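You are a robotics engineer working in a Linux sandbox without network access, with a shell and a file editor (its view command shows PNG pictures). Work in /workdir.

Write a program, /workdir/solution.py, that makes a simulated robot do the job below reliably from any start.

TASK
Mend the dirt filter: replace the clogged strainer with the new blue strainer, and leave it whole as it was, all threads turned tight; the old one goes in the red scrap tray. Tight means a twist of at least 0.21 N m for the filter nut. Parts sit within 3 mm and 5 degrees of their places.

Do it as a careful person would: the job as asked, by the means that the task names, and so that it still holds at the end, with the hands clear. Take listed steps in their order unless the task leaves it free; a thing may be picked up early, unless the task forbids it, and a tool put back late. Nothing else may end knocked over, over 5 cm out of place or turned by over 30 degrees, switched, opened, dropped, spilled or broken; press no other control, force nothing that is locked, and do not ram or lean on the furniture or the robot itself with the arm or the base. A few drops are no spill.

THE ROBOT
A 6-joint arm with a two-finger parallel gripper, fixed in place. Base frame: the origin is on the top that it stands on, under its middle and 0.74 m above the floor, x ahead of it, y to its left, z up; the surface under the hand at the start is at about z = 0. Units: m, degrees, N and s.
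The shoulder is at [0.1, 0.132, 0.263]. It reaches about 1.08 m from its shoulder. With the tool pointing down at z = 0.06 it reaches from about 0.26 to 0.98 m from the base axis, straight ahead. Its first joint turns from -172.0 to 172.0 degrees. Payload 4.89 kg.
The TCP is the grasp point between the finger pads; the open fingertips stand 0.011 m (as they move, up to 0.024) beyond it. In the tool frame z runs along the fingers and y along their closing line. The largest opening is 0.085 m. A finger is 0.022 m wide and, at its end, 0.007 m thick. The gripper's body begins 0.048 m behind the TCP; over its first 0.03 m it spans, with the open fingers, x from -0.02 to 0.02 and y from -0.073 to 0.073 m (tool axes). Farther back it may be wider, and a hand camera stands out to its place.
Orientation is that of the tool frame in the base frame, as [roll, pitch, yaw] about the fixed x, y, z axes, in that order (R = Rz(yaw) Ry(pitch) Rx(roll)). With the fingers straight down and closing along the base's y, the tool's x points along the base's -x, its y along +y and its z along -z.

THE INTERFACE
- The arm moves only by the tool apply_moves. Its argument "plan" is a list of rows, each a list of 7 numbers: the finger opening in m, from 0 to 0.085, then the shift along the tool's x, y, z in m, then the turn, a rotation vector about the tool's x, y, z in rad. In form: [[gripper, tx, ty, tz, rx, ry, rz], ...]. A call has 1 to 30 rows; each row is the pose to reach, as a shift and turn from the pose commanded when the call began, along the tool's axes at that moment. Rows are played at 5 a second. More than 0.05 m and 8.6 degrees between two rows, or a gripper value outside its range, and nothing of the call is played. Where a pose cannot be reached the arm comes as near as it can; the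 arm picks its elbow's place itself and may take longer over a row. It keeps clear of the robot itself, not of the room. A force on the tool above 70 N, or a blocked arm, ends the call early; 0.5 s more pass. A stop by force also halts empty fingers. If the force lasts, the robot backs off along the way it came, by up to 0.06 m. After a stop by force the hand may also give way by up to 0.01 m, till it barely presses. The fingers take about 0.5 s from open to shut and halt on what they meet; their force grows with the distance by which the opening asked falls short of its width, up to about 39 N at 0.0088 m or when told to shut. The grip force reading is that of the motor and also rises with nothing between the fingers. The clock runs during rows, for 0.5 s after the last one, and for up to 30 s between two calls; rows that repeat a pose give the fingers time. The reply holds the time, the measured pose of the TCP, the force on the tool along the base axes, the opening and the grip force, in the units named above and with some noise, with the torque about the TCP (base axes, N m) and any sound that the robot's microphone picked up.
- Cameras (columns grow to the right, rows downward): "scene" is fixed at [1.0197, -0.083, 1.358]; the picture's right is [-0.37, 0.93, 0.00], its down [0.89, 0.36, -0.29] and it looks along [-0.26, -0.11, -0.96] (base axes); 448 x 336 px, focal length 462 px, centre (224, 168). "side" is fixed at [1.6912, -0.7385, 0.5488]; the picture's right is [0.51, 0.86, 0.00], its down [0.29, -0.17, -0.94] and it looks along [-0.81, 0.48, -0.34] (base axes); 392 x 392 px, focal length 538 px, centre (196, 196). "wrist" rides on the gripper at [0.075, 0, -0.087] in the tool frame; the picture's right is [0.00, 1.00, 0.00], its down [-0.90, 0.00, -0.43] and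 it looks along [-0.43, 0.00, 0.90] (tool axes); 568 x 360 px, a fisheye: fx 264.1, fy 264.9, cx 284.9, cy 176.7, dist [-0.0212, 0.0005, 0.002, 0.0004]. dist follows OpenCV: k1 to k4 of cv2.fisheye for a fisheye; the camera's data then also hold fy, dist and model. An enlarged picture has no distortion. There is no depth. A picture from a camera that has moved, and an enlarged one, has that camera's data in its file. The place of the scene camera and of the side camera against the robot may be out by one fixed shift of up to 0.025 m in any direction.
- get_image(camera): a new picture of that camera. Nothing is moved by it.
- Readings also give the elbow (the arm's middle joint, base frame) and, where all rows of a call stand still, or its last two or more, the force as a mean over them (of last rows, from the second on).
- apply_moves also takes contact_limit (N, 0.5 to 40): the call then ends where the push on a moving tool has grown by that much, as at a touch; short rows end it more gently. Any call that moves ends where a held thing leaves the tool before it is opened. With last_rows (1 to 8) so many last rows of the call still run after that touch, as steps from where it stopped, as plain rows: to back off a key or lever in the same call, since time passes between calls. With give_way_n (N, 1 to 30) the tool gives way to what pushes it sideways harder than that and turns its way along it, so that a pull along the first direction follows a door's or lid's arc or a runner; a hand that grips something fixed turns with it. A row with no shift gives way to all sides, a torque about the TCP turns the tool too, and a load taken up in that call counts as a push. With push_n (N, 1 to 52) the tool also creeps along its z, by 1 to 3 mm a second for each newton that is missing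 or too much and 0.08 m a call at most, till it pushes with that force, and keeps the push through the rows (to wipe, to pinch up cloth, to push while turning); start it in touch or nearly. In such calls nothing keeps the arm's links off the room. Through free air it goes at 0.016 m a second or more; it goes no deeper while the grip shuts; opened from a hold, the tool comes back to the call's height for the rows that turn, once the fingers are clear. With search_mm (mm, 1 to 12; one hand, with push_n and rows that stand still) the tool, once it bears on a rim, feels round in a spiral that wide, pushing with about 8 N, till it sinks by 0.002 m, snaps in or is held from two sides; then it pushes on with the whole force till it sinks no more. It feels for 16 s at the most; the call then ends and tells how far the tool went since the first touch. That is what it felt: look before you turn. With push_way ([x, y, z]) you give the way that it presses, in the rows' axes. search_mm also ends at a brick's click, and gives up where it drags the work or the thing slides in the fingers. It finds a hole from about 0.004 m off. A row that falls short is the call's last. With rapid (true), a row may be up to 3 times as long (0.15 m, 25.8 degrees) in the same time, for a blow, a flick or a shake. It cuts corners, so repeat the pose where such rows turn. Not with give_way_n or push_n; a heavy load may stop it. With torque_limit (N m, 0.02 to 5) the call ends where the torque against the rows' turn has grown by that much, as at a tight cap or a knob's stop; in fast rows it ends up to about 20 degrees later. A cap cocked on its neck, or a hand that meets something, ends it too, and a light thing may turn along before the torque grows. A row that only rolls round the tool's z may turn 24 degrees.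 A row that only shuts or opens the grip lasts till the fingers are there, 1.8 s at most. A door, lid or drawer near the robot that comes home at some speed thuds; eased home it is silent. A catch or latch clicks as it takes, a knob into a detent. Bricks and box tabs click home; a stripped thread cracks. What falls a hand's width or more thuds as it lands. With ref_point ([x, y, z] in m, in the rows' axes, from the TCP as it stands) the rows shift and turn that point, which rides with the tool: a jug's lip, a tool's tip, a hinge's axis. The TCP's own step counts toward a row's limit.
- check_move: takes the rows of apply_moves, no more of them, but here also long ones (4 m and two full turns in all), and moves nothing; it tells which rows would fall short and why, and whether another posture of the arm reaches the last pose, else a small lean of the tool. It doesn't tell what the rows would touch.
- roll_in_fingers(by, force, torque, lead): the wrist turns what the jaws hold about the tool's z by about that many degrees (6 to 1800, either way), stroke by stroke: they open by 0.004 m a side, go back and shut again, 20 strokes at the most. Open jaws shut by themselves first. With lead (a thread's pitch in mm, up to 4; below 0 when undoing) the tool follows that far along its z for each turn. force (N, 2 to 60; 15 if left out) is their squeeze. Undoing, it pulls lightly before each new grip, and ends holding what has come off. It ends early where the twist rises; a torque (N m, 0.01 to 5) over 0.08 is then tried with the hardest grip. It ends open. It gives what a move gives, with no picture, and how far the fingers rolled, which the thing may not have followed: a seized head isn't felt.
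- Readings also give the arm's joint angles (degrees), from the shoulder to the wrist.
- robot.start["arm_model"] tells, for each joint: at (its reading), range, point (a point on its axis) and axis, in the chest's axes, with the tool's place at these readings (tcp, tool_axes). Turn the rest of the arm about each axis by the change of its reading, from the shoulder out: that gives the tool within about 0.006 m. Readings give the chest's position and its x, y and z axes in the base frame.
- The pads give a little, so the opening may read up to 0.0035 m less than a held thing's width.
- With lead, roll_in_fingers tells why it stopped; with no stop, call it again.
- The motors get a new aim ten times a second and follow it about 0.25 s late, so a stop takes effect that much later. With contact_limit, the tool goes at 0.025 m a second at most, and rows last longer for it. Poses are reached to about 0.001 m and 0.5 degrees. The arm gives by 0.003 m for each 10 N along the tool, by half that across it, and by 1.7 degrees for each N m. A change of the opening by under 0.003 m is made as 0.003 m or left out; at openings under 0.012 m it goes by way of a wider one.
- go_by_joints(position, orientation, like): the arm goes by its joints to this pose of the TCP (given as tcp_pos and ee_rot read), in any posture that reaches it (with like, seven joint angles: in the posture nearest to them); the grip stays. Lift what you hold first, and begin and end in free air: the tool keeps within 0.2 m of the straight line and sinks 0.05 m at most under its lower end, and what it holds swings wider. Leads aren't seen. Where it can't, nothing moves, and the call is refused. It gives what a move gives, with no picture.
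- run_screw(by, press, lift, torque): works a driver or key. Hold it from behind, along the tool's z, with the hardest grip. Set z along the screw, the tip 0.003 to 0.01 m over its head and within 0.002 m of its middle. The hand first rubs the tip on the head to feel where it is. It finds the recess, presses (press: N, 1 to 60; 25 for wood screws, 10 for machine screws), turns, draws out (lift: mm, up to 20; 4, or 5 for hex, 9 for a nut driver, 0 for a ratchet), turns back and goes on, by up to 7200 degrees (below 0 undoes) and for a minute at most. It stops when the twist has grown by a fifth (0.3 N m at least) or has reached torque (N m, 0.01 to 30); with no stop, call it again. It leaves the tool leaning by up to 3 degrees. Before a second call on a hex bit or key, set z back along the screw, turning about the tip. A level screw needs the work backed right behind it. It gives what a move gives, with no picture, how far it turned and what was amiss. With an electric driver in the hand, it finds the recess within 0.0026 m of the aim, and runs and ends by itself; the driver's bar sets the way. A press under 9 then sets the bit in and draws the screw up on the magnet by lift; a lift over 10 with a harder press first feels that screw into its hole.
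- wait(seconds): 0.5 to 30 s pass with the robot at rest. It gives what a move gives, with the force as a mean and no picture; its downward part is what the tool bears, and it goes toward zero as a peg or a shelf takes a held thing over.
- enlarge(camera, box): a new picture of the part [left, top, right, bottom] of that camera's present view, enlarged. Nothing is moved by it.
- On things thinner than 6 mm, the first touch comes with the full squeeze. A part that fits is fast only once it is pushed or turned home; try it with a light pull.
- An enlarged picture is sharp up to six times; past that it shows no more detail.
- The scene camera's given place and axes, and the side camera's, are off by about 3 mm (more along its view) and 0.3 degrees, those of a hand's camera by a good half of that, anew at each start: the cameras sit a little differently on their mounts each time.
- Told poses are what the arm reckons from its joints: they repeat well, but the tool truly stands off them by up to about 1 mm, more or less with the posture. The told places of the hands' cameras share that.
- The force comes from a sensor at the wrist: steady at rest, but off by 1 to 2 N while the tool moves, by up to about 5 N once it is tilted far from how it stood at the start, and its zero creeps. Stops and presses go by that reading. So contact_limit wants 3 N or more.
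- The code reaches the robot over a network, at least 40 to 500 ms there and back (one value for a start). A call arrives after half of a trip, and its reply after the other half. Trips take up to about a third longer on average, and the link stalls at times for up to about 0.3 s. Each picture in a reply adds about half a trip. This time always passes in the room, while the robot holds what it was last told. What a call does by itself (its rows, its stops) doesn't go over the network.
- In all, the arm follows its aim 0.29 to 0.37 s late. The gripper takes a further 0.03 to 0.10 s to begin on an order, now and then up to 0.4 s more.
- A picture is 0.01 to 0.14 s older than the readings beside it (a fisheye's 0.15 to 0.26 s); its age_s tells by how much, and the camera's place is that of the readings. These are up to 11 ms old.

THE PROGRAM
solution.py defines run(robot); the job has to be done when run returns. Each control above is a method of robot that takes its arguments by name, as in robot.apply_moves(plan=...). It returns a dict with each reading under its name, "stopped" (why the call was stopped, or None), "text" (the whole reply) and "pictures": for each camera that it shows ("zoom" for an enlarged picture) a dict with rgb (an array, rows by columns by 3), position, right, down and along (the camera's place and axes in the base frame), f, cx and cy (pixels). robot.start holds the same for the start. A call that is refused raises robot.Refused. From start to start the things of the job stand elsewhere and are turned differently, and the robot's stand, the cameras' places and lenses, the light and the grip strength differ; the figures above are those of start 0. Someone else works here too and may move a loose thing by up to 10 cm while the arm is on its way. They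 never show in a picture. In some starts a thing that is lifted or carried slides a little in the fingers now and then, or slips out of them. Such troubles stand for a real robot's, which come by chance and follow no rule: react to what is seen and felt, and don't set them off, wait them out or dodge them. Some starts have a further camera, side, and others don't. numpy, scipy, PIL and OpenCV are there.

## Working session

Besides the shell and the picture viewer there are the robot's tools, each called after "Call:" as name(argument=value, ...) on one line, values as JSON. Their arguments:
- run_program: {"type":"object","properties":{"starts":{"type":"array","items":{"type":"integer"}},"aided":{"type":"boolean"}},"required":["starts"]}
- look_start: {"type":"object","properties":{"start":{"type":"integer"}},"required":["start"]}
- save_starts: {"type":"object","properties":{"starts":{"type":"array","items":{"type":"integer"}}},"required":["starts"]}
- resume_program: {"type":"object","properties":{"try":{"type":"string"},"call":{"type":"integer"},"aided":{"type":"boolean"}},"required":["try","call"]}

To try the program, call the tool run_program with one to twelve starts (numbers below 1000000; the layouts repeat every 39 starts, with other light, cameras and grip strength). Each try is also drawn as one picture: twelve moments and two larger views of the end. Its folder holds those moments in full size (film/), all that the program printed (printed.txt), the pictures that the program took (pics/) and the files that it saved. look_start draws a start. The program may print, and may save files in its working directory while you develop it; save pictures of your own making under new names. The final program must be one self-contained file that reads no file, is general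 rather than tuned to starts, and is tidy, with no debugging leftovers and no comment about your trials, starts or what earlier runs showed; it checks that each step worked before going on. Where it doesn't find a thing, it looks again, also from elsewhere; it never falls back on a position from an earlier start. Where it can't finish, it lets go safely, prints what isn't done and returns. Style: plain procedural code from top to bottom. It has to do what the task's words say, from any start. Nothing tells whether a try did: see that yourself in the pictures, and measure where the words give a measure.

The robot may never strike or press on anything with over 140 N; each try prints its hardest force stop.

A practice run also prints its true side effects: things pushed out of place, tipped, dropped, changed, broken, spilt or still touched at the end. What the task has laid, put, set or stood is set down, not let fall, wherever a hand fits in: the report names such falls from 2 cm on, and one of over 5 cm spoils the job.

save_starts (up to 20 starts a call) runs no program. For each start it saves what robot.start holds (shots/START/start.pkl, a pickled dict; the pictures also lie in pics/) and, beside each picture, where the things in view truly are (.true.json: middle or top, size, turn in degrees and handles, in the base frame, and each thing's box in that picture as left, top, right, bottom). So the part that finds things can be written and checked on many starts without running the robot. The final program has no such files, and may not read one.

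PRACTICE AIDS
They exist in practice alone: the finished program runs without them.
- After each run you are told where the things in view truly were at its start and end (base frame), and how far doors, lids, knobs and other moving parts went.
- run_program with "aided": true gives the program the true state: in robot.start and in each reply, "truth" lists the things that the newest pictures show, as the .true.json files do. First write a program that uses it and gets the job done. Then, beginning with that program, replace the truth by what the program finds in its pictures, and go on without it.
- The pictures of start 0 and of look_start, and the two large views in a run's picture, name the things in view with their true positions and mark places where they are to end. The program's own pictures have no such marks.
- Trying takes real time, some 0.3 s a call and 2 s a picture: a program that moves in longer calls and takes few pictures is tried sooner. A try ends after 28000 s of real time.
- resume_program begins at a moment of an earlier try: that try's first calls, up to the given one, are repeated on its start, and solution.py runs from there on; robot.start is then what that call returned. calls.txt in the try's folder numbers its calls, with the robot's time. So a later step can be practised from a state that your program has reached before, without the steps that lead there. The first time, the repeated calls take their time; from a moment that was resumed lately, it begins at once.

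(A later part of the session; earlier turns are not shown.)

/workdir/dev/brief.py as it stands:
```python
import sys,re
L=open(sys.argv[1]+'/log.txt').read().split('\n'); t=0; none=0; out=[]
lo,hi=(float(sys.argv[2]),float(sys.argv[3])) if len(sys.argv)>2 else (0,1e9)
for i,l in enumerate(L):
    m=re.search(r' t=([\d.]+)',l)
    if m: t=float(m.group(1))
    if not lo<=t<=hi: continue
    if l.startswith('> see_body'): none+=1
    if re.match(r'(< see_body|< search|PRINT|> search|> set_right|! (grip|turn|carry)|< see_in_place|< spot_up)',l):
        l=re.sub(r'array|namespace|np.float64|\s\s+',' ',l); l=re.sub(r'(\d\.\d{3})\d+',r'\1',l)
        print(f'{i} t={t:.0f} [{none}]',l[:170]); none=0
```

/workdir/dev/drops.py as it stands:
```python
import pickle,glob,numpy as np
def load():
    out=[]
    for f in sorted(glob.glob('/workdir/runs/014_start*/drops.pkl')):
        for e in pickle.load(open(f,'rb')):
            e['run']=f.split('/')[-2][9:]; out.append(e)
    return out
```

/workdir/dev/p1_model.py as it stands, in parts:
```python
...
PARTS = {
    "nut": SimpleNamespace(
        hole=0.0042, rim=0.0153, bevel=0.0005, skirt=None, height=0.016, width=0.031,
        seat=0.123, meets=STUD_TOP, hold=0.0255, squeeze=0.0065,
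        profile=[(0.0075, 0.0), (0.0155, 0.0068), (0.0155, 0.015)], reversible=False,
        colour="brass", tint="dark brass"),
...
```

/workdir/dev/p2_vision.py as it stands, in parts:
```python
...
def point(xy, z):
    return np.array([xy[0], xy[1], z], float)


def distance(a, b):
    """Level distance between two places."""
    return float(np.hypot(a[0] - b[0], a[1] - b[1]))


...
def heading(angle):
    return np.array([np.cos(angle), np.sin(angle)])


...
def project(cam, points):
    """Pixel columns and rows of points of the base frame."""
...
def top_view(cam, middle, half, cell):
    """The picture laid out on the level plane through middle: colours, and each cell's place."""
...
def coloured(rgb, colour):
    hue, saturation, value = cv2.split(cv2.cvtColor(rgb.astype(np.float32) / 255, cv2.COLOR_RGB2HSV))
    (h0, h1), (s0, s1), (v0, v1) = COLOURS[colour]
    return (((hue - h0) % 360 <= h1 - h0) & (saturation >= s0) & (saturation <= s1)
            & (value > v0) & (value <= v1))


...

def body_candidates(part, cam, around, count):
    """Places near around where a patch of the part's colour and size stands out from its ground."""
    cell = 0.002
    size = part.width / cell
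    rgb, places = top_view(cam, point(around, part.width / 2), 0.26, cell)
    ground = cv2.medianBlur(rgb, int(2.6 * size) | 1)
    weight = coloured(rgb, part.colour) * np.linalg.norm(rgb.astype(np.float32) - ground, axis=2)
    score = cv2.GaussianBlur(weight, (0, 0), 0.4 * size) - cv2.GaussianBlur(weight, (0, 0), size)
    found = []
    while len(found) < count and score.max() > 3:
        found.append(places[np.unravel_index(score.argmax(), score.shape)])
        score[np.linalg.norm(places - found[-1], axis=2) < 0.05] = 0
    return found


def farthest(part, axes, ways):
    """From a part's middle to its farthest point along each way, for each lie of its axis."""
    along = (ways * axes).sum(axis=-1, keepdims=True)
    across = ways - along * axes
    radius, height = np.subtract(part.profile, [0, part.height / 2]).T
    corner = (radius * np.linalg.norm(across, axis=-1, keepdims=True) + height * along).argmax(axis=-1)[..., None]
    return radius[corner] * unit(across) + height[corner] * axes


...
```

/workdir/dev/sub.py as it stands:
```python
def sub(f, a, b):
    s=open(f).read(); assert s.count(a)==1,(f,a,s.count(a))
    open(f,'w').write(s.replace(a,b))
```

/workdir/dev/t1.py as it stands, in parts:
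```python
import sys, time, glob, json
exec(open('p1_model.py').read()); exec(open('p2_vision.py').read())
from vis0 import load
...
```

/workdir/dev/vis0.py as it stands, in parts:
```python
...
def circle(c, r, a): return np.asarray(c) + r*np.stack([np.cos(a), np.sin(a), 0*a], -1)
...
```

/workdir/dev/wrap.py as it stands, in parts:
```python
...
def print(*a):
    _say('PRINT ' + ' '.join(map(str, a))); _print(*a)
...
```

```bash
cd /workdir && python3 dev/brief.py runs/015_start45 0 480;  python3 dev/brief.py runs/015_start41 0 380; sed -n 55,100p runs/015_start45/log.txt | cut -c1-250
```

```text
8 t=6 [0] < spot_upright [0.605 0.000 0.126] 
65 t=114 [0] PRINT == nut dropped ('filter nut', [0.606, 0.001, 0.131], 0)
69 t=114 [0] > search ['nut']
89 t=139 [1] < see_body  (middle= ([0.577, 0.023, 0.035]), axis= ([-0.915, -0.339, -0.215]), quality=0.724) 
90 t=139 [0] < search  (middle= ([0.577, 0.023, 0.035]), axis= ([-0.915, -0.339, -0.215]), quality=0.724) 
91 t=139 [0] > set_right ['nut']
108 t=158 [0] ! grip_body: Mishap the hand met something on its way down to the nut
112 t=158 [0] PRINT the hand met something on its way down to the nut; trying again
118 t=160 [0] > search ['nut']
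140 t=187 [1] < see_body  (middle= ([0.577, 0.023 , 0.040]), axis= ([-0.954, -0.270, -0.125]), quality=0.757) 
141 t=187 [0] < search  (middle= ([0.577, 0.023 , 0.040]), axis= ([-0.954, -0.270, -0.125]), quality=0.757) 
142 t=187 [0] > set_right ['nut']
159 t=207 [0] ! grip_body: Mishap the hand met something on its way down to the nut
163 t=207 [0] PRINT the hand met something on its way down to the nut; trying again
169 t=208 [0] > search ['nut']
191 t=235 [1] < see_body  (middle= ([ 0.584, -0.002, 0.029]), axis= ([0.969, 0.089, 0.227]), quality=0.761) 
192 t=235 [0] < search  (middle= ([ 0.584, -0.002, 0.029]), axis= ([0.969, 0.089, 0.227]), quality=0.761) 
193 t=235 [0] > set_right ['nut']
209 t=255 [0] ! grip_body: Mishap the hand met something on its way down to the nut
213 t=255 [0] PRINT the hand met something on its way down to the nut; trying again
219 t=257 [0] > search ['nut']
239 t=280 [1] < see_body  (middle= ([0.577, 0.023, 0.039]), axis= ([-0.961, -0.271, -0.051]), quality=0.748) 
240 t=280 [0] < search  (middle= ([0.577, 0.023, 0.039]), axis= ([-0.961, -0.271, -0.051]), quality=0.748) 
241 t=280 [0] > set_right ['nut']
258 t=299 [0] ! grip_body: Mishap the hand met something on its way down to the nut
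262 t=299 [0] PRINT the hand met something on its way down to the nut; trying again
268 t=301 [0] > search ['nut']
290 t=328 [1] < see_body  (middle= ([0.577, 0.023 , 0.040]), axis= ([-0.964, -0.252, -0.079]), quality=0.771) 
291 t=328 [0] < search  (middle= ([0.577, 0.023 , 0.040]), axis= ([-0.964, -0.252, -0.079]), quality=0.771) 
292 t=328 [0] > set_right ['nut']
309 t=347 [0] ! grip_body: Mishap the hand met something on its way down to the nut
313 t=347 [0] PRINT the hand met something on its way down to the nut; trying again
319 t=349 [0] > search ['nut']
340 t=374 [1] < see_body  (middle= ([0.578, 0.023 , 0.04 ]), axis= ([-0.961, -0.261 , -0.087]), quality=0.754) 
341 t=374 [0] < search  (middle= ([0.578, 0.023 , 0.04 ]), axis= ([-0.961, -0.261 , -0.087]), quality=0.754) 
342 t=374 [0] > set_right ['nut']
359 t=394 [0] ! grip_body: Mishap the hand met something on its way down to the nut
363 t=394 [0] PRINT the hand met something on its way down to the nut; trying again
369 t=396 [0] > search ['nut']
391 t=424 [1] < see_body  (middle= ([0.577, 0.023, 0.041]), axis= ([-0.965 , -0.250, -0.077 ]), quality=0.747) 
392 t=424 [0] < search  (middle= ([0.577, 0.023, 0.041]), axis= ([-0.965 , -0.250, -0.077 ]), quality=0.747) 
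393 t=424 [0] > set_right ['nut']
410 t=443 [0] ! grip_body: Mishap the hand met something on its way down to the nut
414 t=443 [0] PRINT the hand met something on its way down to the nut; trying again
420 t=444 [0] > search ['nut']
442 t=472 [1] < see_body  (middle= ([0.578, 0.024, 0.037]), axis= ([-0.947, -0.280, -0.150]), quality=0.745) 
443 t=472 [0] < search  (middle= ([0.578, 0.024, 0.037]), axis= ([-0.947, -0.280, -0.150]), quality=0.745) 
444 t=472 [0] > set_right ['nut']
7 t=3 [0] < spot_upright [ 0.572 -0.014 0.123 ] 
64 t=98 [0] PRINT == nut dropped ('filter nut', [0.774, 0.055, 0.008], 180)
68 t=98 [0] > search ['nut']
88 t=118 [1] < see_body  (middle= ([0.587, 0.000, 0.044]), axis= ([ 0.665, 0.745, -0.041]), quality=0.484) 
96 t=132 [1] < see_body  (middle= ([0.546, 0.010, 0.097]), axis= ([-0.962, 0.177, -0.207 ]), quality=0.592) 
104 t=148 [1] < see_body  (middle= ([0.774, 0.056, 0.008]), axis= ([ 0.179, -0.313, -0.932]), quality=0.915) 
105 t=148 [0] < search  (middle= ([0.774, 0.056, 0.008]), axis= ([ 0.179, -0.313, -0.932]), quality=0.915) 
112 t=156 [0] > search ['nut']
132 t=178 [1] < see_body  (middle= ([0.776 , 0.055, 0.009 ]), axis= ([-0.428, 0.192, -0.882]), quality=0.894) 
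133 t=178 [0] < search  (middle= ([0.776 , 0.055, 0.009 ]), axis= ([-0.428, 0.192, -0.882]), quality=0.894) 
134 t=178 [0] > set_right ['nut']
179 t=230 [0] > search ['nut']
199 t=251 [1] < see_body  (middle= ([ 0.765, -0.080, 0.014]), axis= ([ 0.791, -0.605, 0.080]), quality=0.880) 
200 t=251 [0] < search  (middle= ([ 0.765, -0.080, 0.014]), axis= ([ 0.791, -0.605, 0.080]), quality=0.880) 
201 t=251 [0] > set_right ['nut']
242 t=299 [0] < see_in_place [ 0.765 -0.079 -0.000] 
265 t=317 [0] < see_in_place [ 0.633 0.136 -0.000] 
267 t=317 [0] PRINT recovered ('filter nut', [0.633, 0.136, 0.008], 0) 220 s
280 t=325 [0] < see_in_place [ 0.571 -0.014 0.114] 
292 t=336 [0] PRINT == seal collar dropped ('seal collar', [0.464, 0.169, 0.005], 0)
296 t=336 [0] > search ['seal collar']
303 t=340 [0] < spot_upright [ 0.465 0.170 -0.003] 
304 t=340 [0] < search  (middle= ([0.465, 0.170, 0.000]), axis= ([0., 0., 1.])) 
311 t=346 [0] < see_in_place [ 0.464 0.169 -0.000] 
334 t=364 [0] < see_in_place [0.709 0.066 0.000] 
336 t=364 [0] PRINT recovered ('seal collar', [0.709, 0.066, 0.005], 0) 29 s
349 t=371 [0] < see_in_place [ 0.571 -0.014 0.046] 
356 t=379 [0] ! carry: Mishap the bowl slipped out of the fingers
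357 t=379 [0] PRINT FAILED bowl the bowl slipped out of the fingers ('filter bowl', [0.571, -0.015, 0.08], 0) 14 s
  #47 t=102.9 n=17 p=[0.606, 0.0009, 0.1585] r=[179.9, 0.0, -34.2] j7=-159.9 F=[-0.36, -0.12, -1.7] Tz=0.0 g=0.0297 ff=19.1 
  #48 t=104.5 n=3 p=[0.6058, 0.001, 0.1673] r=[179.9, 0.0, -34.2] j7=-159.9 F=[-0.7, -0.8, -1.2] Tz=0.0 g=0.0297 ff=19.5 
  #49 t=105.8 n=1 p=[0.6058, 0.001, 0.1673] r=[179.9, 0.0, -34.2] j7=-159.9 F=[-0.75, -0.72, -1.42] Tz=0.0 g=0.0297 ff=19.6 
  #50 t=107.0 n=1 p=[0.6059, 0.0012, 0.1794] r=[179.9, 0.0, -34.2] j7=-159.9 F=[-0.5, 0.1, -2.2] Tz=0.0 g=0.0297 ff=19.2 
  #51 t=109.4 n=7 p=[0.6058, 0.0012, 0.179] r=[-179.9, -0.1, -179.8] j7=-14.3 F=[-0.5, 0.4, -1.9] Tz=0.0 g=0.0297 ff=19.3 
> carry [array([0.6057, 0.0009, 0.    ])]
  #52 t=110.6 n=1 p=[0.6051, 0.0003, 0.1692] r=[-179.9, -0.1, -179.7] j7=-14.4 F=[-0.4, -0.3, -0.9] Tz=0.01 g=0.0297 ff=19.0 
  #53 t=112.6 n=5 p=[0.5722, 0.0203, 0.1695] r=[-179.9, 0.0, -179.7] j7=-13.1 F=[0.0, -0.3, -0.5] Tz=-0.01 g=0.0408 ff=0.0 ['heard: thud']
> back_off []
  #54 t=114.1 n=2 p=[0.5722, 0.0203, 0.2104] r=[-179.9, 0.0, -179.7] j7=-13.1 F=[-0.2, -0.4, -1.9] Tz=0.0 g=0.0408 ff=0.0 
  #55 get_image {'camera': 'wrist'} 
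PRINT == nut dropped ('filter nut', [0.606, 0.001, 0.131], 0)
> pick_up ['nut']
> locate ['nut']
> see_in_place ['nut']
> search ['nut']
  #56 t=116.5 n=4 p=[0.5719, 0.0195, 0.3605] r=[-179.9, 0.0, -179.7] j7=-13.2 F=[-0.7, -0.5, -1.1] Tz=-0.01 g=0.0408 ff=0.1 
  #57 t=118.5 n=1 p=[0.5725, 0.0203, 0.3602] r=[-179.9, 0.0, -178.2] j7=-14.7 F=[-0.2, -0.6, -0.7] Tz=-0.01 g=0.0852 ff=0.1 
  #58 get_image {'camera': 'wrist'} 
> spot_upright ['nut', array([0.5722, 0.0203, 0.    ])]
  #60 enlarge {'camera': 'wrist', 'box': [245, 17, 305, 77]} 
    ring None
  #62 enlarge {'camera': 'wrist', 'box': [257, 79, 317, 139]} 
    ring None
  #64 enlarge {'camera': 'wrist', 'box': [248, 81, 308, 141]} 
    ring None
  #66 enlarge {'camera': 'wrist', 'box': [235, 84, 295, 144]} 
    ring None
> see_body ['nut', array([0.5722, 0.0203, 0.008 ])]
  #67 t=128.3 n=1 p=[0.5725, 0.0203, 0.3602] r=[-179.9, 0.0, -178.2] j7=-14.7 F=[-0.1, -0.6, -0.7] Tz=-0.01 g=0.0852 ff=0.0 
  #69 enlarge {'camera': 'wrist', 'box': [245, 63, 323, 141]} 
  #70 t=132.8 n=4 p=[0.5773, -0.1299, 0.3594] r=[179.9, 0.0, 167.5] j7=-16.1 F=[-0.3, 0.1, -0.7] Tz=0.0 g=0.0852 ff=0.1 
  #72 enlarge {'camera': 'wrist', 'box': [331, 46, 405, 120]} 
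  #73 t=138.7 n=8 p=[0.5659, 0.1704, 0.3601] r=[-180.0, -0.2, -163.3] j7=-12.6 F=[0.0, -0.2, -0.9] Tz=0.0 g=0.0852 ff=0.1 
  #75 enlarge {'camera': 'wrist', 'box': [163, 48, 236, 121]} 
< see_body namespace(middle=array([0.5775, 0.0237, 0.0354]), axis=array([-0.9157, -0.3393, -0.2152]), quality=0.7244946360588074) 
< search namespace(middle=array([0.5775, 0.0237, 0.0354]), axis=array([-0.9157, -0.3393, -0.2152]), quality=0.7244946360588074) 
> set_right ['nut']
> free_spot [0.13]
  #76 t=144.7 n=5 p=[0.6562, 0.0006, 0.3601] r=[179.6, -0.1, -179.8] j7=-13.3 F=[0.0, 0.0, -0.9] Tz=-0.01 g=0.0852 ff=0.0 
  #77 t=146.2 n=2 p=[0.6559, 0.001, 0.3005] r=[179.8, -0.1, -179.7] j7=-13.2 F=[-0.5, -0.3, -0.6] Tz=0.0 g=0.0852 ff=0.0 
  #78 get_image {'camera': 'wrist'} 
< free_spot [ 0.8127 -0.0561  0.    ] 
> grip_body ['nut']
  #79 t=148.3 n=2 p=[0.6558, 0.001, 0.3601] r=[179.8, 0.0, -179.7] j7=-13.2 F=[-0.4, -0.1, -0.6] Tz=0.0 g=0.0852 ff=0.1 
  #80 t=149.9 n=3 p=[0.5772, 0.024, 0.3595] r=[-179.9, 0.4, -177.7] j7=-14.7 F=[0.0, -0.5, -0.3] Tz=0.0 g=0.0852 ff=0.1 
```

```bash
cd /workdir
cd dev && python3 - <<'EOF'
from sub import sub
s=open('p2_vision.py').read()
a=s.index('def body_candidates('); b=s.index('def farthest(')
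s=s[:a]+'''def new_patches(part, cam, before, around):
    """Places near around with a patch of the part's colour and size that an earlier picture does not show."""
    cell = 0.0025
    size = part.width / cell
    rgb, places = top_view(cam, point(around, part.width / 2), 0.5, cell)
    old, _ = top_view(before, point(around, part.width / 2), 0.5, cell)
    change = np.maximum(cv2.subtract(rgb, cv2.dilate(old, None)), cv2.subtract(cv2.erode(old, None), rgb))
    weight = coloured(rgb, part.tint) * np.minimum(np.linalg.norm(change, axis=2) / 40, 1)
    weight *= cv2.erode(np.minimum(rgb, old).max(axis=2), None, iterations=3) > 0
    score = cv2.GaussianBlur(weight, (0, 0), 0.4 * size) - cv2.GaussianBlur(weight, (0, 0), size)
    found = []
    while len(found) < 4 and score.max() > 0.02:
        found.append((places[np.unravel_index(score.argmax(), score.shape)], score.max()))
        score[np.linalg.norm(places - found[-1][0], axis=2) < 0.05] = 0
    return found


'''+s[b:]
open('p2_vision.py','w').write(s)
EOF
cat > t16.py <<'EOF'
import sys,time; sys.path.insert(0,'/workdir/dev')
from drops import *
exec(open('/workdir/dev/p1_model.py').read()+open('/workdir/dev/p2_vision.py').read())
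A=load(); first={}
for e in A: first.setdefault(e['run'],e)
for e in sorted(A,key=lambda e:e['name']):
    part=PARTS[e['name']]; cam=e['views'][0][1]; ref=first[e['run']]
    if ref is e:
        rec=pickle.load(open(f"/workdir/runs/014_start{e['run']}/replies.pkl",'rb')) if __import__('os').path.exists(f"/workdir/runs/014_start{e['run']}/replies.pkl") else None
        if rec is None: continue
        w=[r['pictures']['wrist'] for k,r in rec if k=='get_image' and 'wrist' in r['pictures']]
        before=w[1]; before=dict(before,rgb=cv2.imdecode(before['rgb'],1))
    else: before=ref['views'][0][1]
    cs=new_patches(part,cam,before,e['stud'])
    line=f"{e['name']:17s}{e['run']} "
    if e['truth'] and e['truth']['centre'][2]>-0.01:
        c=np.array(e['truth']['centre']); sight=c-cam['position']; ap=cam['position']+sight*(cam['position'][2]-part.width/2)/-sight[2]
        u,v=project(cam,c); line+=f"tilt {e['truth']['tilt']:4d} uv {u:4.0f} {v:4.0f} "
    else: ap=np.array([9,9,9]); line+='      none             '
    print(line,' '.join(f"{'*' if distance(p,ap)<0.025 else 's' if distance(p,e['stud'])<0.05 else ' '}{s:.2f}" for p,s in cs))
EOF
python3 t16.py
```

```text
blue strainer    40       none               0.33  0.33  0.24  0.11
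blue strainer    42 tilt   90 uv  208   50   0.25  0.09  0.08  0.06
blue strainer    43 tilt   90 uv  296   35   0.36  0.29  0.24  0.21
blue strainer    44       none               0.06  0.06  0.05  0.05
blue strainer    46 tilt   90 uv  237   17  *0.22  0.13  0.12  0.11
blue strainer    49       none               0.44  0.25  0.24  0.20
blue strainer    53 tilt    0 uv  297   50  *0.36  0.24  0.14  0.08
blue strainer    54 tilt   90 uv  152   66   0.26  0.20  0.18  0.17
blue strainer    55 tilt   90 uv  180   24   0.29  0.08  0.07  0.06
blue strainer    56 tilt   90 uv  232   23   0.27  0.12  0.10  0.05
blue strainer    57 tilt    0 uv  268   31  *0.34  0.23  0.15  0.10
bowl             40 tilt  180 uv  392  203  *0.45  0.14  0.12 s0.11
bowl             42 tilt   22 uv  288  130   0.25  0.20  0.12  0.12
bowl             43 tilt   90 uv  294  223  *0.35  0.21 s0.11  0.11
bowl             44       none               0.46  0.34  0.17  0.15
bowl             46 tilt   14 uv  288  128  *0.24  0.10  0.10  0.09
bowl             49       none               0.44  0.26  0.13  0.13
bowl             51 tilt   90 uv  463  151   0.49  0.20  0.15  0.13
bowl             53 tilt   54 uv  311  130   0.50 s0.19  0.18  0.09
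bowl             54 tilt   12 uv  341   93  *0.50  0.17 s0.12  0.11
bowl             55 tilt   88 uv  505   99   0.43  0.15  0.14  0.14
bowl             56       none              s0.11  0.08  0.07  0.06
bowl             57 tilt   90 uv  148   92   0.42  0.28  0.17  0.16
clogged strainer 40       none               0.50  0.40  0.12  0.10
clogged strainer 43 tilt  180 uv  295   -3   0.28  0.17 s0.08  0.07
clogged strainer 44       none               0.46  0.37  0.23  0.09
clogged strainer 49       none               0.26  0.24  0.10 s0.09
clogged strainer 51 tilt   94 uv  332   86  *0.42  0.33  0.30  0.25
clogged strainer 54 tilt   90 uv  328 -135   0.29  0.11 s0.10  0.04
clogged strainer 55       none               0.37  0.11  0.11  0.10
clogged strainer 56 tilt    0 uv  291  123  *0.46  0.14  0.14  0.12
clogged strainer 57 tilt    0 uv  370   82  *0.30  0.20  0.20 s0.11
nut              40 tilt  180 uv  370    2   0.46  0.40  0.38  0.34
nut              43 tilt  157 uv  323   87   0.52  0.43  0.41 *0.39
nut              44       none               0.50  0.46  0.39  0.39
nut              49 tilt   90 uv  464  147   0.43  0.41  0.39 *0.39
nut              51 tilt    0 uv  342   97  *0.46  0.43  0.42  0.40
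nut              54 tilt   90 uv  396  148   0.51  0.45  0.41  0.40
nut              55 tilt   90 uv  473   37   0.54  0.45 *0.39  0.26
nut              56 tilt    0 uv  209  -10   0.50  0.32  0.31 s0.25
nut              57 tilt    0 uv  345  113  *0.44  0.42  0.41  0.31
ring magnet      40       none               0.46  0.19  0.18  0.13
ring magnet      43 tilt  180 uv  377  -37   0.42  0.37  0.33  0.30
ring magnet      44       none               0.47
ring magnet      49       none               0.33  0.13  0.11  0.04
ring magnet      51 tilt    0 uv  384  161  *0.48
ring magnet      54 tilt  180 uv  317   79  *0.45  0.08  0.04  0.03
ring magnet      55 tilt    0 uv  171    8  *0.32  0.04  0.03
ring magnet      56       none               0.14  0.06  0.05
ring magnet      57 tilt  180 uv  351  133  *0.42  0.17  0.09  0.08
seal collar      40 tilt  180 uv  317  162  *0.44
seal collar      42 tilt    0 uv  376  227  *0.05
seal collar      43       none              
seal collar      44       none               0.26
seal collar      46 tilt  180 uv  296  146  *0.48  0.07  0.04
seal collar      49       none              
seal collar      51 tilt  180 uv  356  241  *0.48
seal collar      53 tilt    0 uv  451  113  *0.46
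seal collar      54 tilt   90 uv  412   99  *0.36
seal collar      55       none               0.05  0.03
seal collar      56 tilt    0 uv  329  135  *0.44
seal collar      57 tilt    0 uv  361  124  *0.43  0.06  0.04
```

```bash
cd /workdir/dev && cat > t17.py <<'EOF'
import sys,time; sys.path.insert(0,'/workdir/dev')
from drops import *
exec(open('/workdir/dev/p1_model.py').read()+open('/workdir/dev/p2_vision.py').read())
A=load(); first={}
for e in A: first.setdefault(e['run'],e)
cells=[]
for name,run in (('ring magnet','43'),('blue strainer','54'),('bowl','57'),('clogged strainer','51'),('blue strainer','42'),('bowl','51')):
    e=[e for e in A if e['name']==name and e['run']==run][0]
    part=PARTS[name]; cam=e['views'][0][1]; before=first[run]['views'][0][1]
    print(cam['position']-before['position'],cam['along']-before['along'])
    im=cam['rgb'].copy()
    for k,(p,s) in enumerate(new_patches(part,cam,before,e['stud'])):
        u,v=project(cam,p); cv2.circle(im,(int(u),int(v)),12,(255,0,255),1); cv2.putText(im,f'{s:.2f}',(int(u)+10,int(v)+20),0,0.45,(255,255,255),1)
    cv2.putText(im,name+run,(5,350),0,0.6,(255,0,255),2)
    cells.append(np.hstack([before['rgb'],im]))
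cv2.imwrite('/tmp/m.png',cv2.resize(np.vstack([np.hstack(cells[i:i+2]) for i in range(0,6,2)])[...,::-1],None,fx=0.8,fy=0.8,interpolation=cv2.INTER_AREA))
EOF
python3 t17.py
```

```text
[-0.00037449 -0.0002789   0.00029868] [ 0.00261062  0.00250538 -0.00049698]
[-0.00020399  0.00039934 -0.00050081] [1.28304021e-03 9.11072153e-05 1.96093223e-04]
[0.00078673 0.00078515 0.00030491] [-0.00280334 -0.00360395 -0.00059983]
[-1.21667080e-03 -9.71350330e-05  2.87382799e-04] [ 0.00790692 -0.00230976  0.0027759 ]
[-0.00010052  0.00100057 -0.00020205] [ 0.00190069 -0.00150035  0.00119811]
[-3.06465475e-04 -1.30533142e-03 -9.60095390e-05] [ 0.00330597  0.00300935 -0.00057925]
```

View /tmp/m.png

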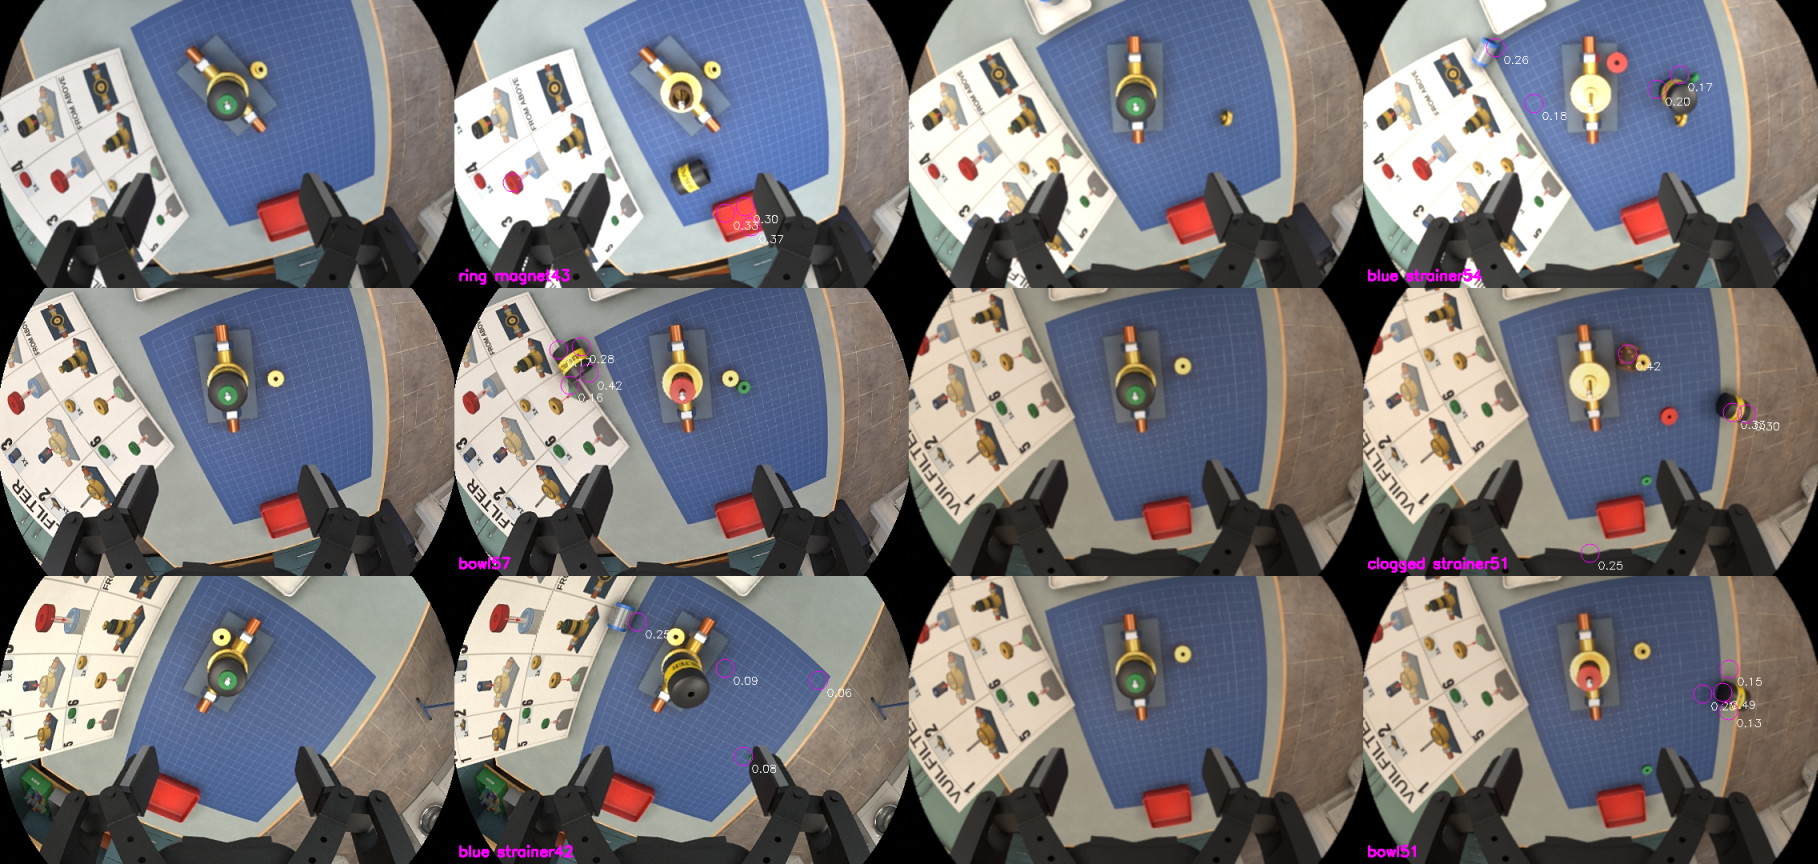

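```bash
cd /workdir/dev && cat > t18.py <<'EOF'
import sys,glob,pickle,os; sys.path.insert(0,'/workdir/dev')
exec(open('/workdir/dev/p1_model.py').read()+open('/workdir/dev/p2_vision.py').read())
out=[]
for f in sorted(glob.glob('/workdir/runs/01[0-4]_*/replies.pkl')):
    rec=pickle.load(open(f,'rb'))
    T={t['name']:t for k,r in rec[:12][::-1] if isinstance(r,dict) for t in r.get('truth',[])}
    w=[r['pictures']['wrist'] for k,r in rec if k=='get_image' and 'wrist' in r['pictures']]
    if not w or 'dirt filter leaflet' not in T or 'filter head' not in T: continue
    cam=dict(w[0],rgb=cv2.imdecode(w[0]['rgb'],1))
    out.append((f.split('/')[-2],cam,T['dirt filter leaflet'],np.array(T['filter head']['centre'][:2])))
pickle.dump(out,open('/workdir/dev/wides.pkl','wb'))
for run,cam,L,stud in out:
    rgb,places=top_view(cam,point(stud,0),0.45,0.004)
    n=heading(np.radians(L['yaw'])+np.pi/2); n*=np.sign(n@(np.array(L['centre'][:2])-stud))
    d=(places[...,:2]-L['centre'][:2])@n+0.0965; a=(places[...,:2]-L['centre'][:2])@heading(np.radians(L['yaw']))
    hsv=cv2.cvtColor(rgb.astype(np.float32)/255,cv2.COLOR_RGB2HSV)
    leaf=(d>0.01)&(d<0.15)&(abs(a)<0.2)&(rgb.max(2)>0); bench=(d<-0.005)&(d>-0.025)&(abs(a)<0.2)&(rgb.max(2)>0)&~coloured(rgb,'mat')
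    print(run,'foot',round(float((np.array(L['centre'][:2])-stud)@n-0.0965),3),'along',round(float((stud-L['centre'][:2])@heading(np.radians(L['yaw']))),2),'leaf',np.median(rgb[leaf],0),'bench',np.median(rgb[bench],0))
EOF
python3 t18.py
```

```text
010_start0 foot 0.273 along -0.08 leaf [217. 209. 196.] bench [143. 146. 139.]
010_start1 foot 0.121 along -0.19 leaf [235. 220. 208.] bench [152. 152. 146.]
010_start2 foot 0.208 along -0.04 leaf [240. 230. 218.] bench [152. 156. 150.]
010_start3 foot 0.153 along 0.07 leaf [246. 236. 225.] bench [151. 155. 151.]
012_start1 foot 0.121 along -0.19 leaf [235. 220. 207.] bench [151.5 152.  145. ]
012_start10 foot 0.219 along -0.08 leaf [222. 209. 194.] bench [139. 139. 132.]
012_start11 foot 0.219 along -0.01 leaf [254. 246. 237.] bench [171. 177. 172.]
012_start12 foot 0.144 along -0.19 leaf [242. 233. 224.] bench [156. 160. 156.]
012_start13 foot 0.157 along -0.01 leaf [245. 244. 228.] bench [162. 171. 161.]
012_start3 foot 0.153 along 0.07 leaf [251. 242. 231.] bench [156. 161. 156.]
012_start4 foot 0.175 along 0.07 leaf [232.5 232.  219. ] bench [154.  166.  160.5]
012_start5 foot 0.201 along 0.09 leaf [223. 222. 211.] bench [144. 152. 144.]
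012_start6 foot 0.252 along -0.08 leaf [246. 225. 200.] bench [157. 152. 135.]
012_start7 foot 0.182 along 0.01 leaf [244. 239. 231.] bench [147. 153. 151.]
012_start8 foot 0.24 along 0.02 leaf [239. 228. 210.] bench [151. 154. 145.]
012_start9 foot 0.195 along 0.0 leaf [251. 244. 230.] bench [173. 179. 170.]
013_start12 foot 0.144 along -0.19 leaf [242. 233. 224.] bench [156. 159. 155.]
013_start15 foot 0.158 along -0.02 leaf [254. 254. 247.] bench [177. 184. 180.]
013_start16 foot 0.267 along -0.02 leaf [205. 222. 219.] bench [132.  154.  154.5]
013_start18 foot 0.17 along -0.14 leaf [220.  221.  213.5] bench [143. 154. 152.]
013_start3 foot 0.153 along 0.07 leaf [251. 241. 230.] bench [156. 160. 155.]
013_start4 foot 0.175 along 0.07 leaf [234.  234.  221.5] bench [152.5 165.  159. ]
013_start5 foot 0.201 along 0.09 leaf [224. 223. 211.] bench [144.  152.5 143.5]
013_start7 foot 0.182 along 0.01 leaf [243. 237. 228.] bench [148. 153. 151.]
014_start40 foot 0.117 along -0.2 leaf [215. 205. 190.] bench [130.5 132.5 126. ]
014_start43 foot 0.175 along 0.07 leaf [245. 242. 237.] bench [168.  177.5 176.5]
014_start44 foot 0.201 along 0.09 leaf [231. 216. 191.] bench [147. 147. 133.]
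014_start49 foot 0.219 along -0.08 leaf [238. 225. 206.] bench [154. 155. 144.]
014_start51 foot 0.144 along -0.19 leaf [220. 203. 182.] bench [144.  140.5 127. ]
014_start54 foot 0.158 along -0.02 leaf [254. 249. 237.] bench [169. 174. 166.]
014_start55 foot 0.267 along -0.02 leaf [245. 237. 222.] bench [156. 162. 153.]
014_start56 foot 0.229 along 0.0 leaf [242. 237. 224.] bench [162. 169. 161.]
014_start57 foot 0.17 along -0.14 leaf [236. 227. 216.] bench [154. 157. 152.]
```

```bash
cd /workdir && ls dev runs && cat dev/build.sh && cat dev/p1_model.py
```

```text
dev:
bak1
brief.py
build.sh
cal0.py
col.py
drops.py
e1.py
e2.py
e3.py
e4.py
e5.py
e6.py
geo.py
lib.py
mkset.py
offline.py
p1_model.py
p2_vision.py
p3_motion.py
p4_find.py
p4b_fallen.py
p5_job.py
sol_012.py
sub.py
t1.py
t10.py
t11.py
t12.py
t13.py
t14.py
t15.py
t16.py
t17.py
t18.py
t2.py
t3.py
t4.py
t5.py
t6.py
t7.py
t8.py
t9.py
vis0.py
wides.pkl
wrap.py
x1.py
x2.py
x3.py
x4.py

runs:
002_start0
004_start0
005_start0
006_start0
007_start0
008_start0
009_start1
009_start10
009_start16
009_start7
010_start0
010_start1
010_start2
010_start3
011_start3
011_start5
012_start1
012_start10
012_start11
012_start12
012_start13
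012_start3
012_start4
012_start5
012_start6
012_start7
012_start8
012_start9
013_start12
013_start15
013_start16
013_start18
013_start3
013_start4
013_start5
013_start7
014_start40
014_start42
014_start43
014_start44
014_start46
014_start49
014_start51
014_start53
014_start54
014_start55
014_start56
014_start57
015_start41
015_start45
015_start47
015_start48
#!/bin/bash
cd /workdir/dev
cat p1_model.py p2_vision.py p3_motion.py p4_find.py p4b_fallen.py p5_job.py > ../solution.py
if [ "$1" = dev ]; then
  echo "_TRACED = 'find_filter calibrate free_spot find_scrap_tray is_seated locate search see_body see_in_place spot_upright is_scrapped set_right grip_body turn_over_spot cheapest hint check_grasp pick_up carry set_down put_aside put_in_scrap present_to_stud put_on_stud undo_nut start_nut tighten_nut turn_tight twist back_off give_up'.split()" >> ../solution.py
  cat wrap.py >> ../solution.py
  [ -n "$2" ] && cat $2 >> ../solution.py
fi
python3 -m py_compile ../solution.py && wc -l ../solution.py; rm -rf ../__pycache__
"""Replace the clogged strainer of the dirt filter and put the filter together again.

From the bottom up, the stud of the filter head carries the strainer, the ring magnet, the
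bowl, the seal collar and the nut. The parts come off one by one and wait on the mat, the
clogged strainer goes in the scrap tray, and the stack is rebuilt on the blue strainer.
Lengths are in m and heights count from the bench top.
"""
from types import SimpleNamespace

import cv2
import numpy as np
from scipy.ndimage import gaussian_filter1d, map_coordinates
from scipy.optimize import least_squares
from scipy.spatial.transform import Rotation

UP = np.array([0.0, 0.0, 1.0])
STUD_TOP = 0.132
PITCH = 0.00125
TIGHT = 0.36            # N m, well over the 0.21 asked for
STROKE_END = 160.0      # degrees of the last joint, either way
SEARCH_Z = 0.36         # the hand passes over the leaflet
TRAVEL_Z = 0.19         # the empty hand passes over the filter
NEAR_FILTER = 0.13      # within this of the stud the hand cannot come down freely
LEANS = np.radians([-30, -15, 0, 15, 30, 45, 55])  # at these the camera and the wrist stay off the bench

# hole, rim: radii of the top face, whose rim is bevelled. skirt: depth of the lower outline.
# seat: height of the foot in the filter. meets: height of the foot where the close fit begins.
# hold: height of the TCP over the foot in a grip. squeeze: how far the jaws aim under the width.
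# profile: radius and height of the corners. reversible: both ends look alike.
# colour: that of the top face. tint: that of any side, in shade too.
STRAINER = dict(
    hole=0.01245, rim=0.01786, bevel=0.0006, skirt=None, height=0.046, width=0.035,
    seat=0.046, meets=0.053, hold=0.048, squeeze=0.005,
    profile=[(0.018, 0.0), (0.018, 0.046)], reversible=True)
PARTS = {
    "nut": SimpleNamespace(
        hole=0.0042, rim=0.0153, bevel=0.0005, skirt=None, height=0.016, width=0.031,
        seat=0.123, meets=STUD_TOP, hold=0.0255, squeeze=0.0065,
        profile=[(0.0075, 0.0), (0.0155, 0.0068), (0.0155, 0.015)], reversible=False,
        colour="brass", tint="dark brass"),
    "seal collar": SimpleNamespace(
        hole=0.00454, rim=0.01246, bevel=0.0006, skirt=0.0084, height=0.009, width=0.025,
        seat=0.114, meets=STUD_TOP, hold=0.0255, squeeze=0.0065,
        profile=[(0.0124, 0.0002), (0.0124, 0.0088)], reversible=True,
        colour="green", tint="green"),
    "bowl": SimpleNamespace(
        hole=0.00454, rim=0.0261, bevel=0.00257, skirt=None, height=0.068, width=0.0545,
        seat=0.046, meets=0.068, hold=0.062, squeeze=0.0065,
        profile=[(0.0275, 0.0), (0.0275, 0.061), (0.0261, 0.0654), (0.02, 0.0675)], reversible=False,
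        colour="black", tint="black"),
    "ring magnet": SimpleNamespace(
        hole=0.00454, rim=0.01795, bevel=0.0006, skirt=0.0114, height=0.012, width=0.035,
        seat=0.092, meets=STUD_TOP, hold=0.0265, squeeze=0.0065,
        profile=[(0.018, 0.0002), (0.018, 0.0118)], reversible=True,
        colour="red", tint="dark red"),
    "clogged strainer": SimpleNamespace(**STRAINER, colour="brown", tint="dark brown"),
    "blue strainer": SimpleNamespace(**STRAINER, colour="blue", tint="blue"),
}

# Hue (degrees), saturation and value, each from .. to.
COLOURS = {
    "mat": ((208, 240), (0.27, 0.66), (0.15, 1.0)),
    "brass": ((30, 80), (0.10, 0.90), (0.36, 1.0)),
    "dark brass": ((22, 85), (0.18, 1.0), (0.05, 1.0)),
    "yellow": ((35, 70), (0.45, 1.0), (0.35, 1.0)),
    "green": ((105, 170), (0.33, 1.0), (0.10, 1.0)),
    "black": ((0, 360), (0.0, 0.42), (0.0, 0.58)),
    "red": ((345, 374), (0.45, 1.0), (0.18, 1.0)),
    "dark red": ((335, 375), (0.40, 1.0), (0.08, 1.0)),
    "brown": ((12, 50), (0.25, 0.80), (0.12, 0.72)),
    "dark brown": ((0, 55), (0.15, 0.90), (0.05, 0.80)),
    "blue": ((205, 240), (0.27, 1.0), (0.15, 1.0)),
    "white": ((0, 360), (0.0, 0.20), (0.62, 1.0)),
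}


class Mishap(Exception):
    """A step did not work and may be tried again."""


class Unfinished(Exception):
    """The job cannot be finished."""
```

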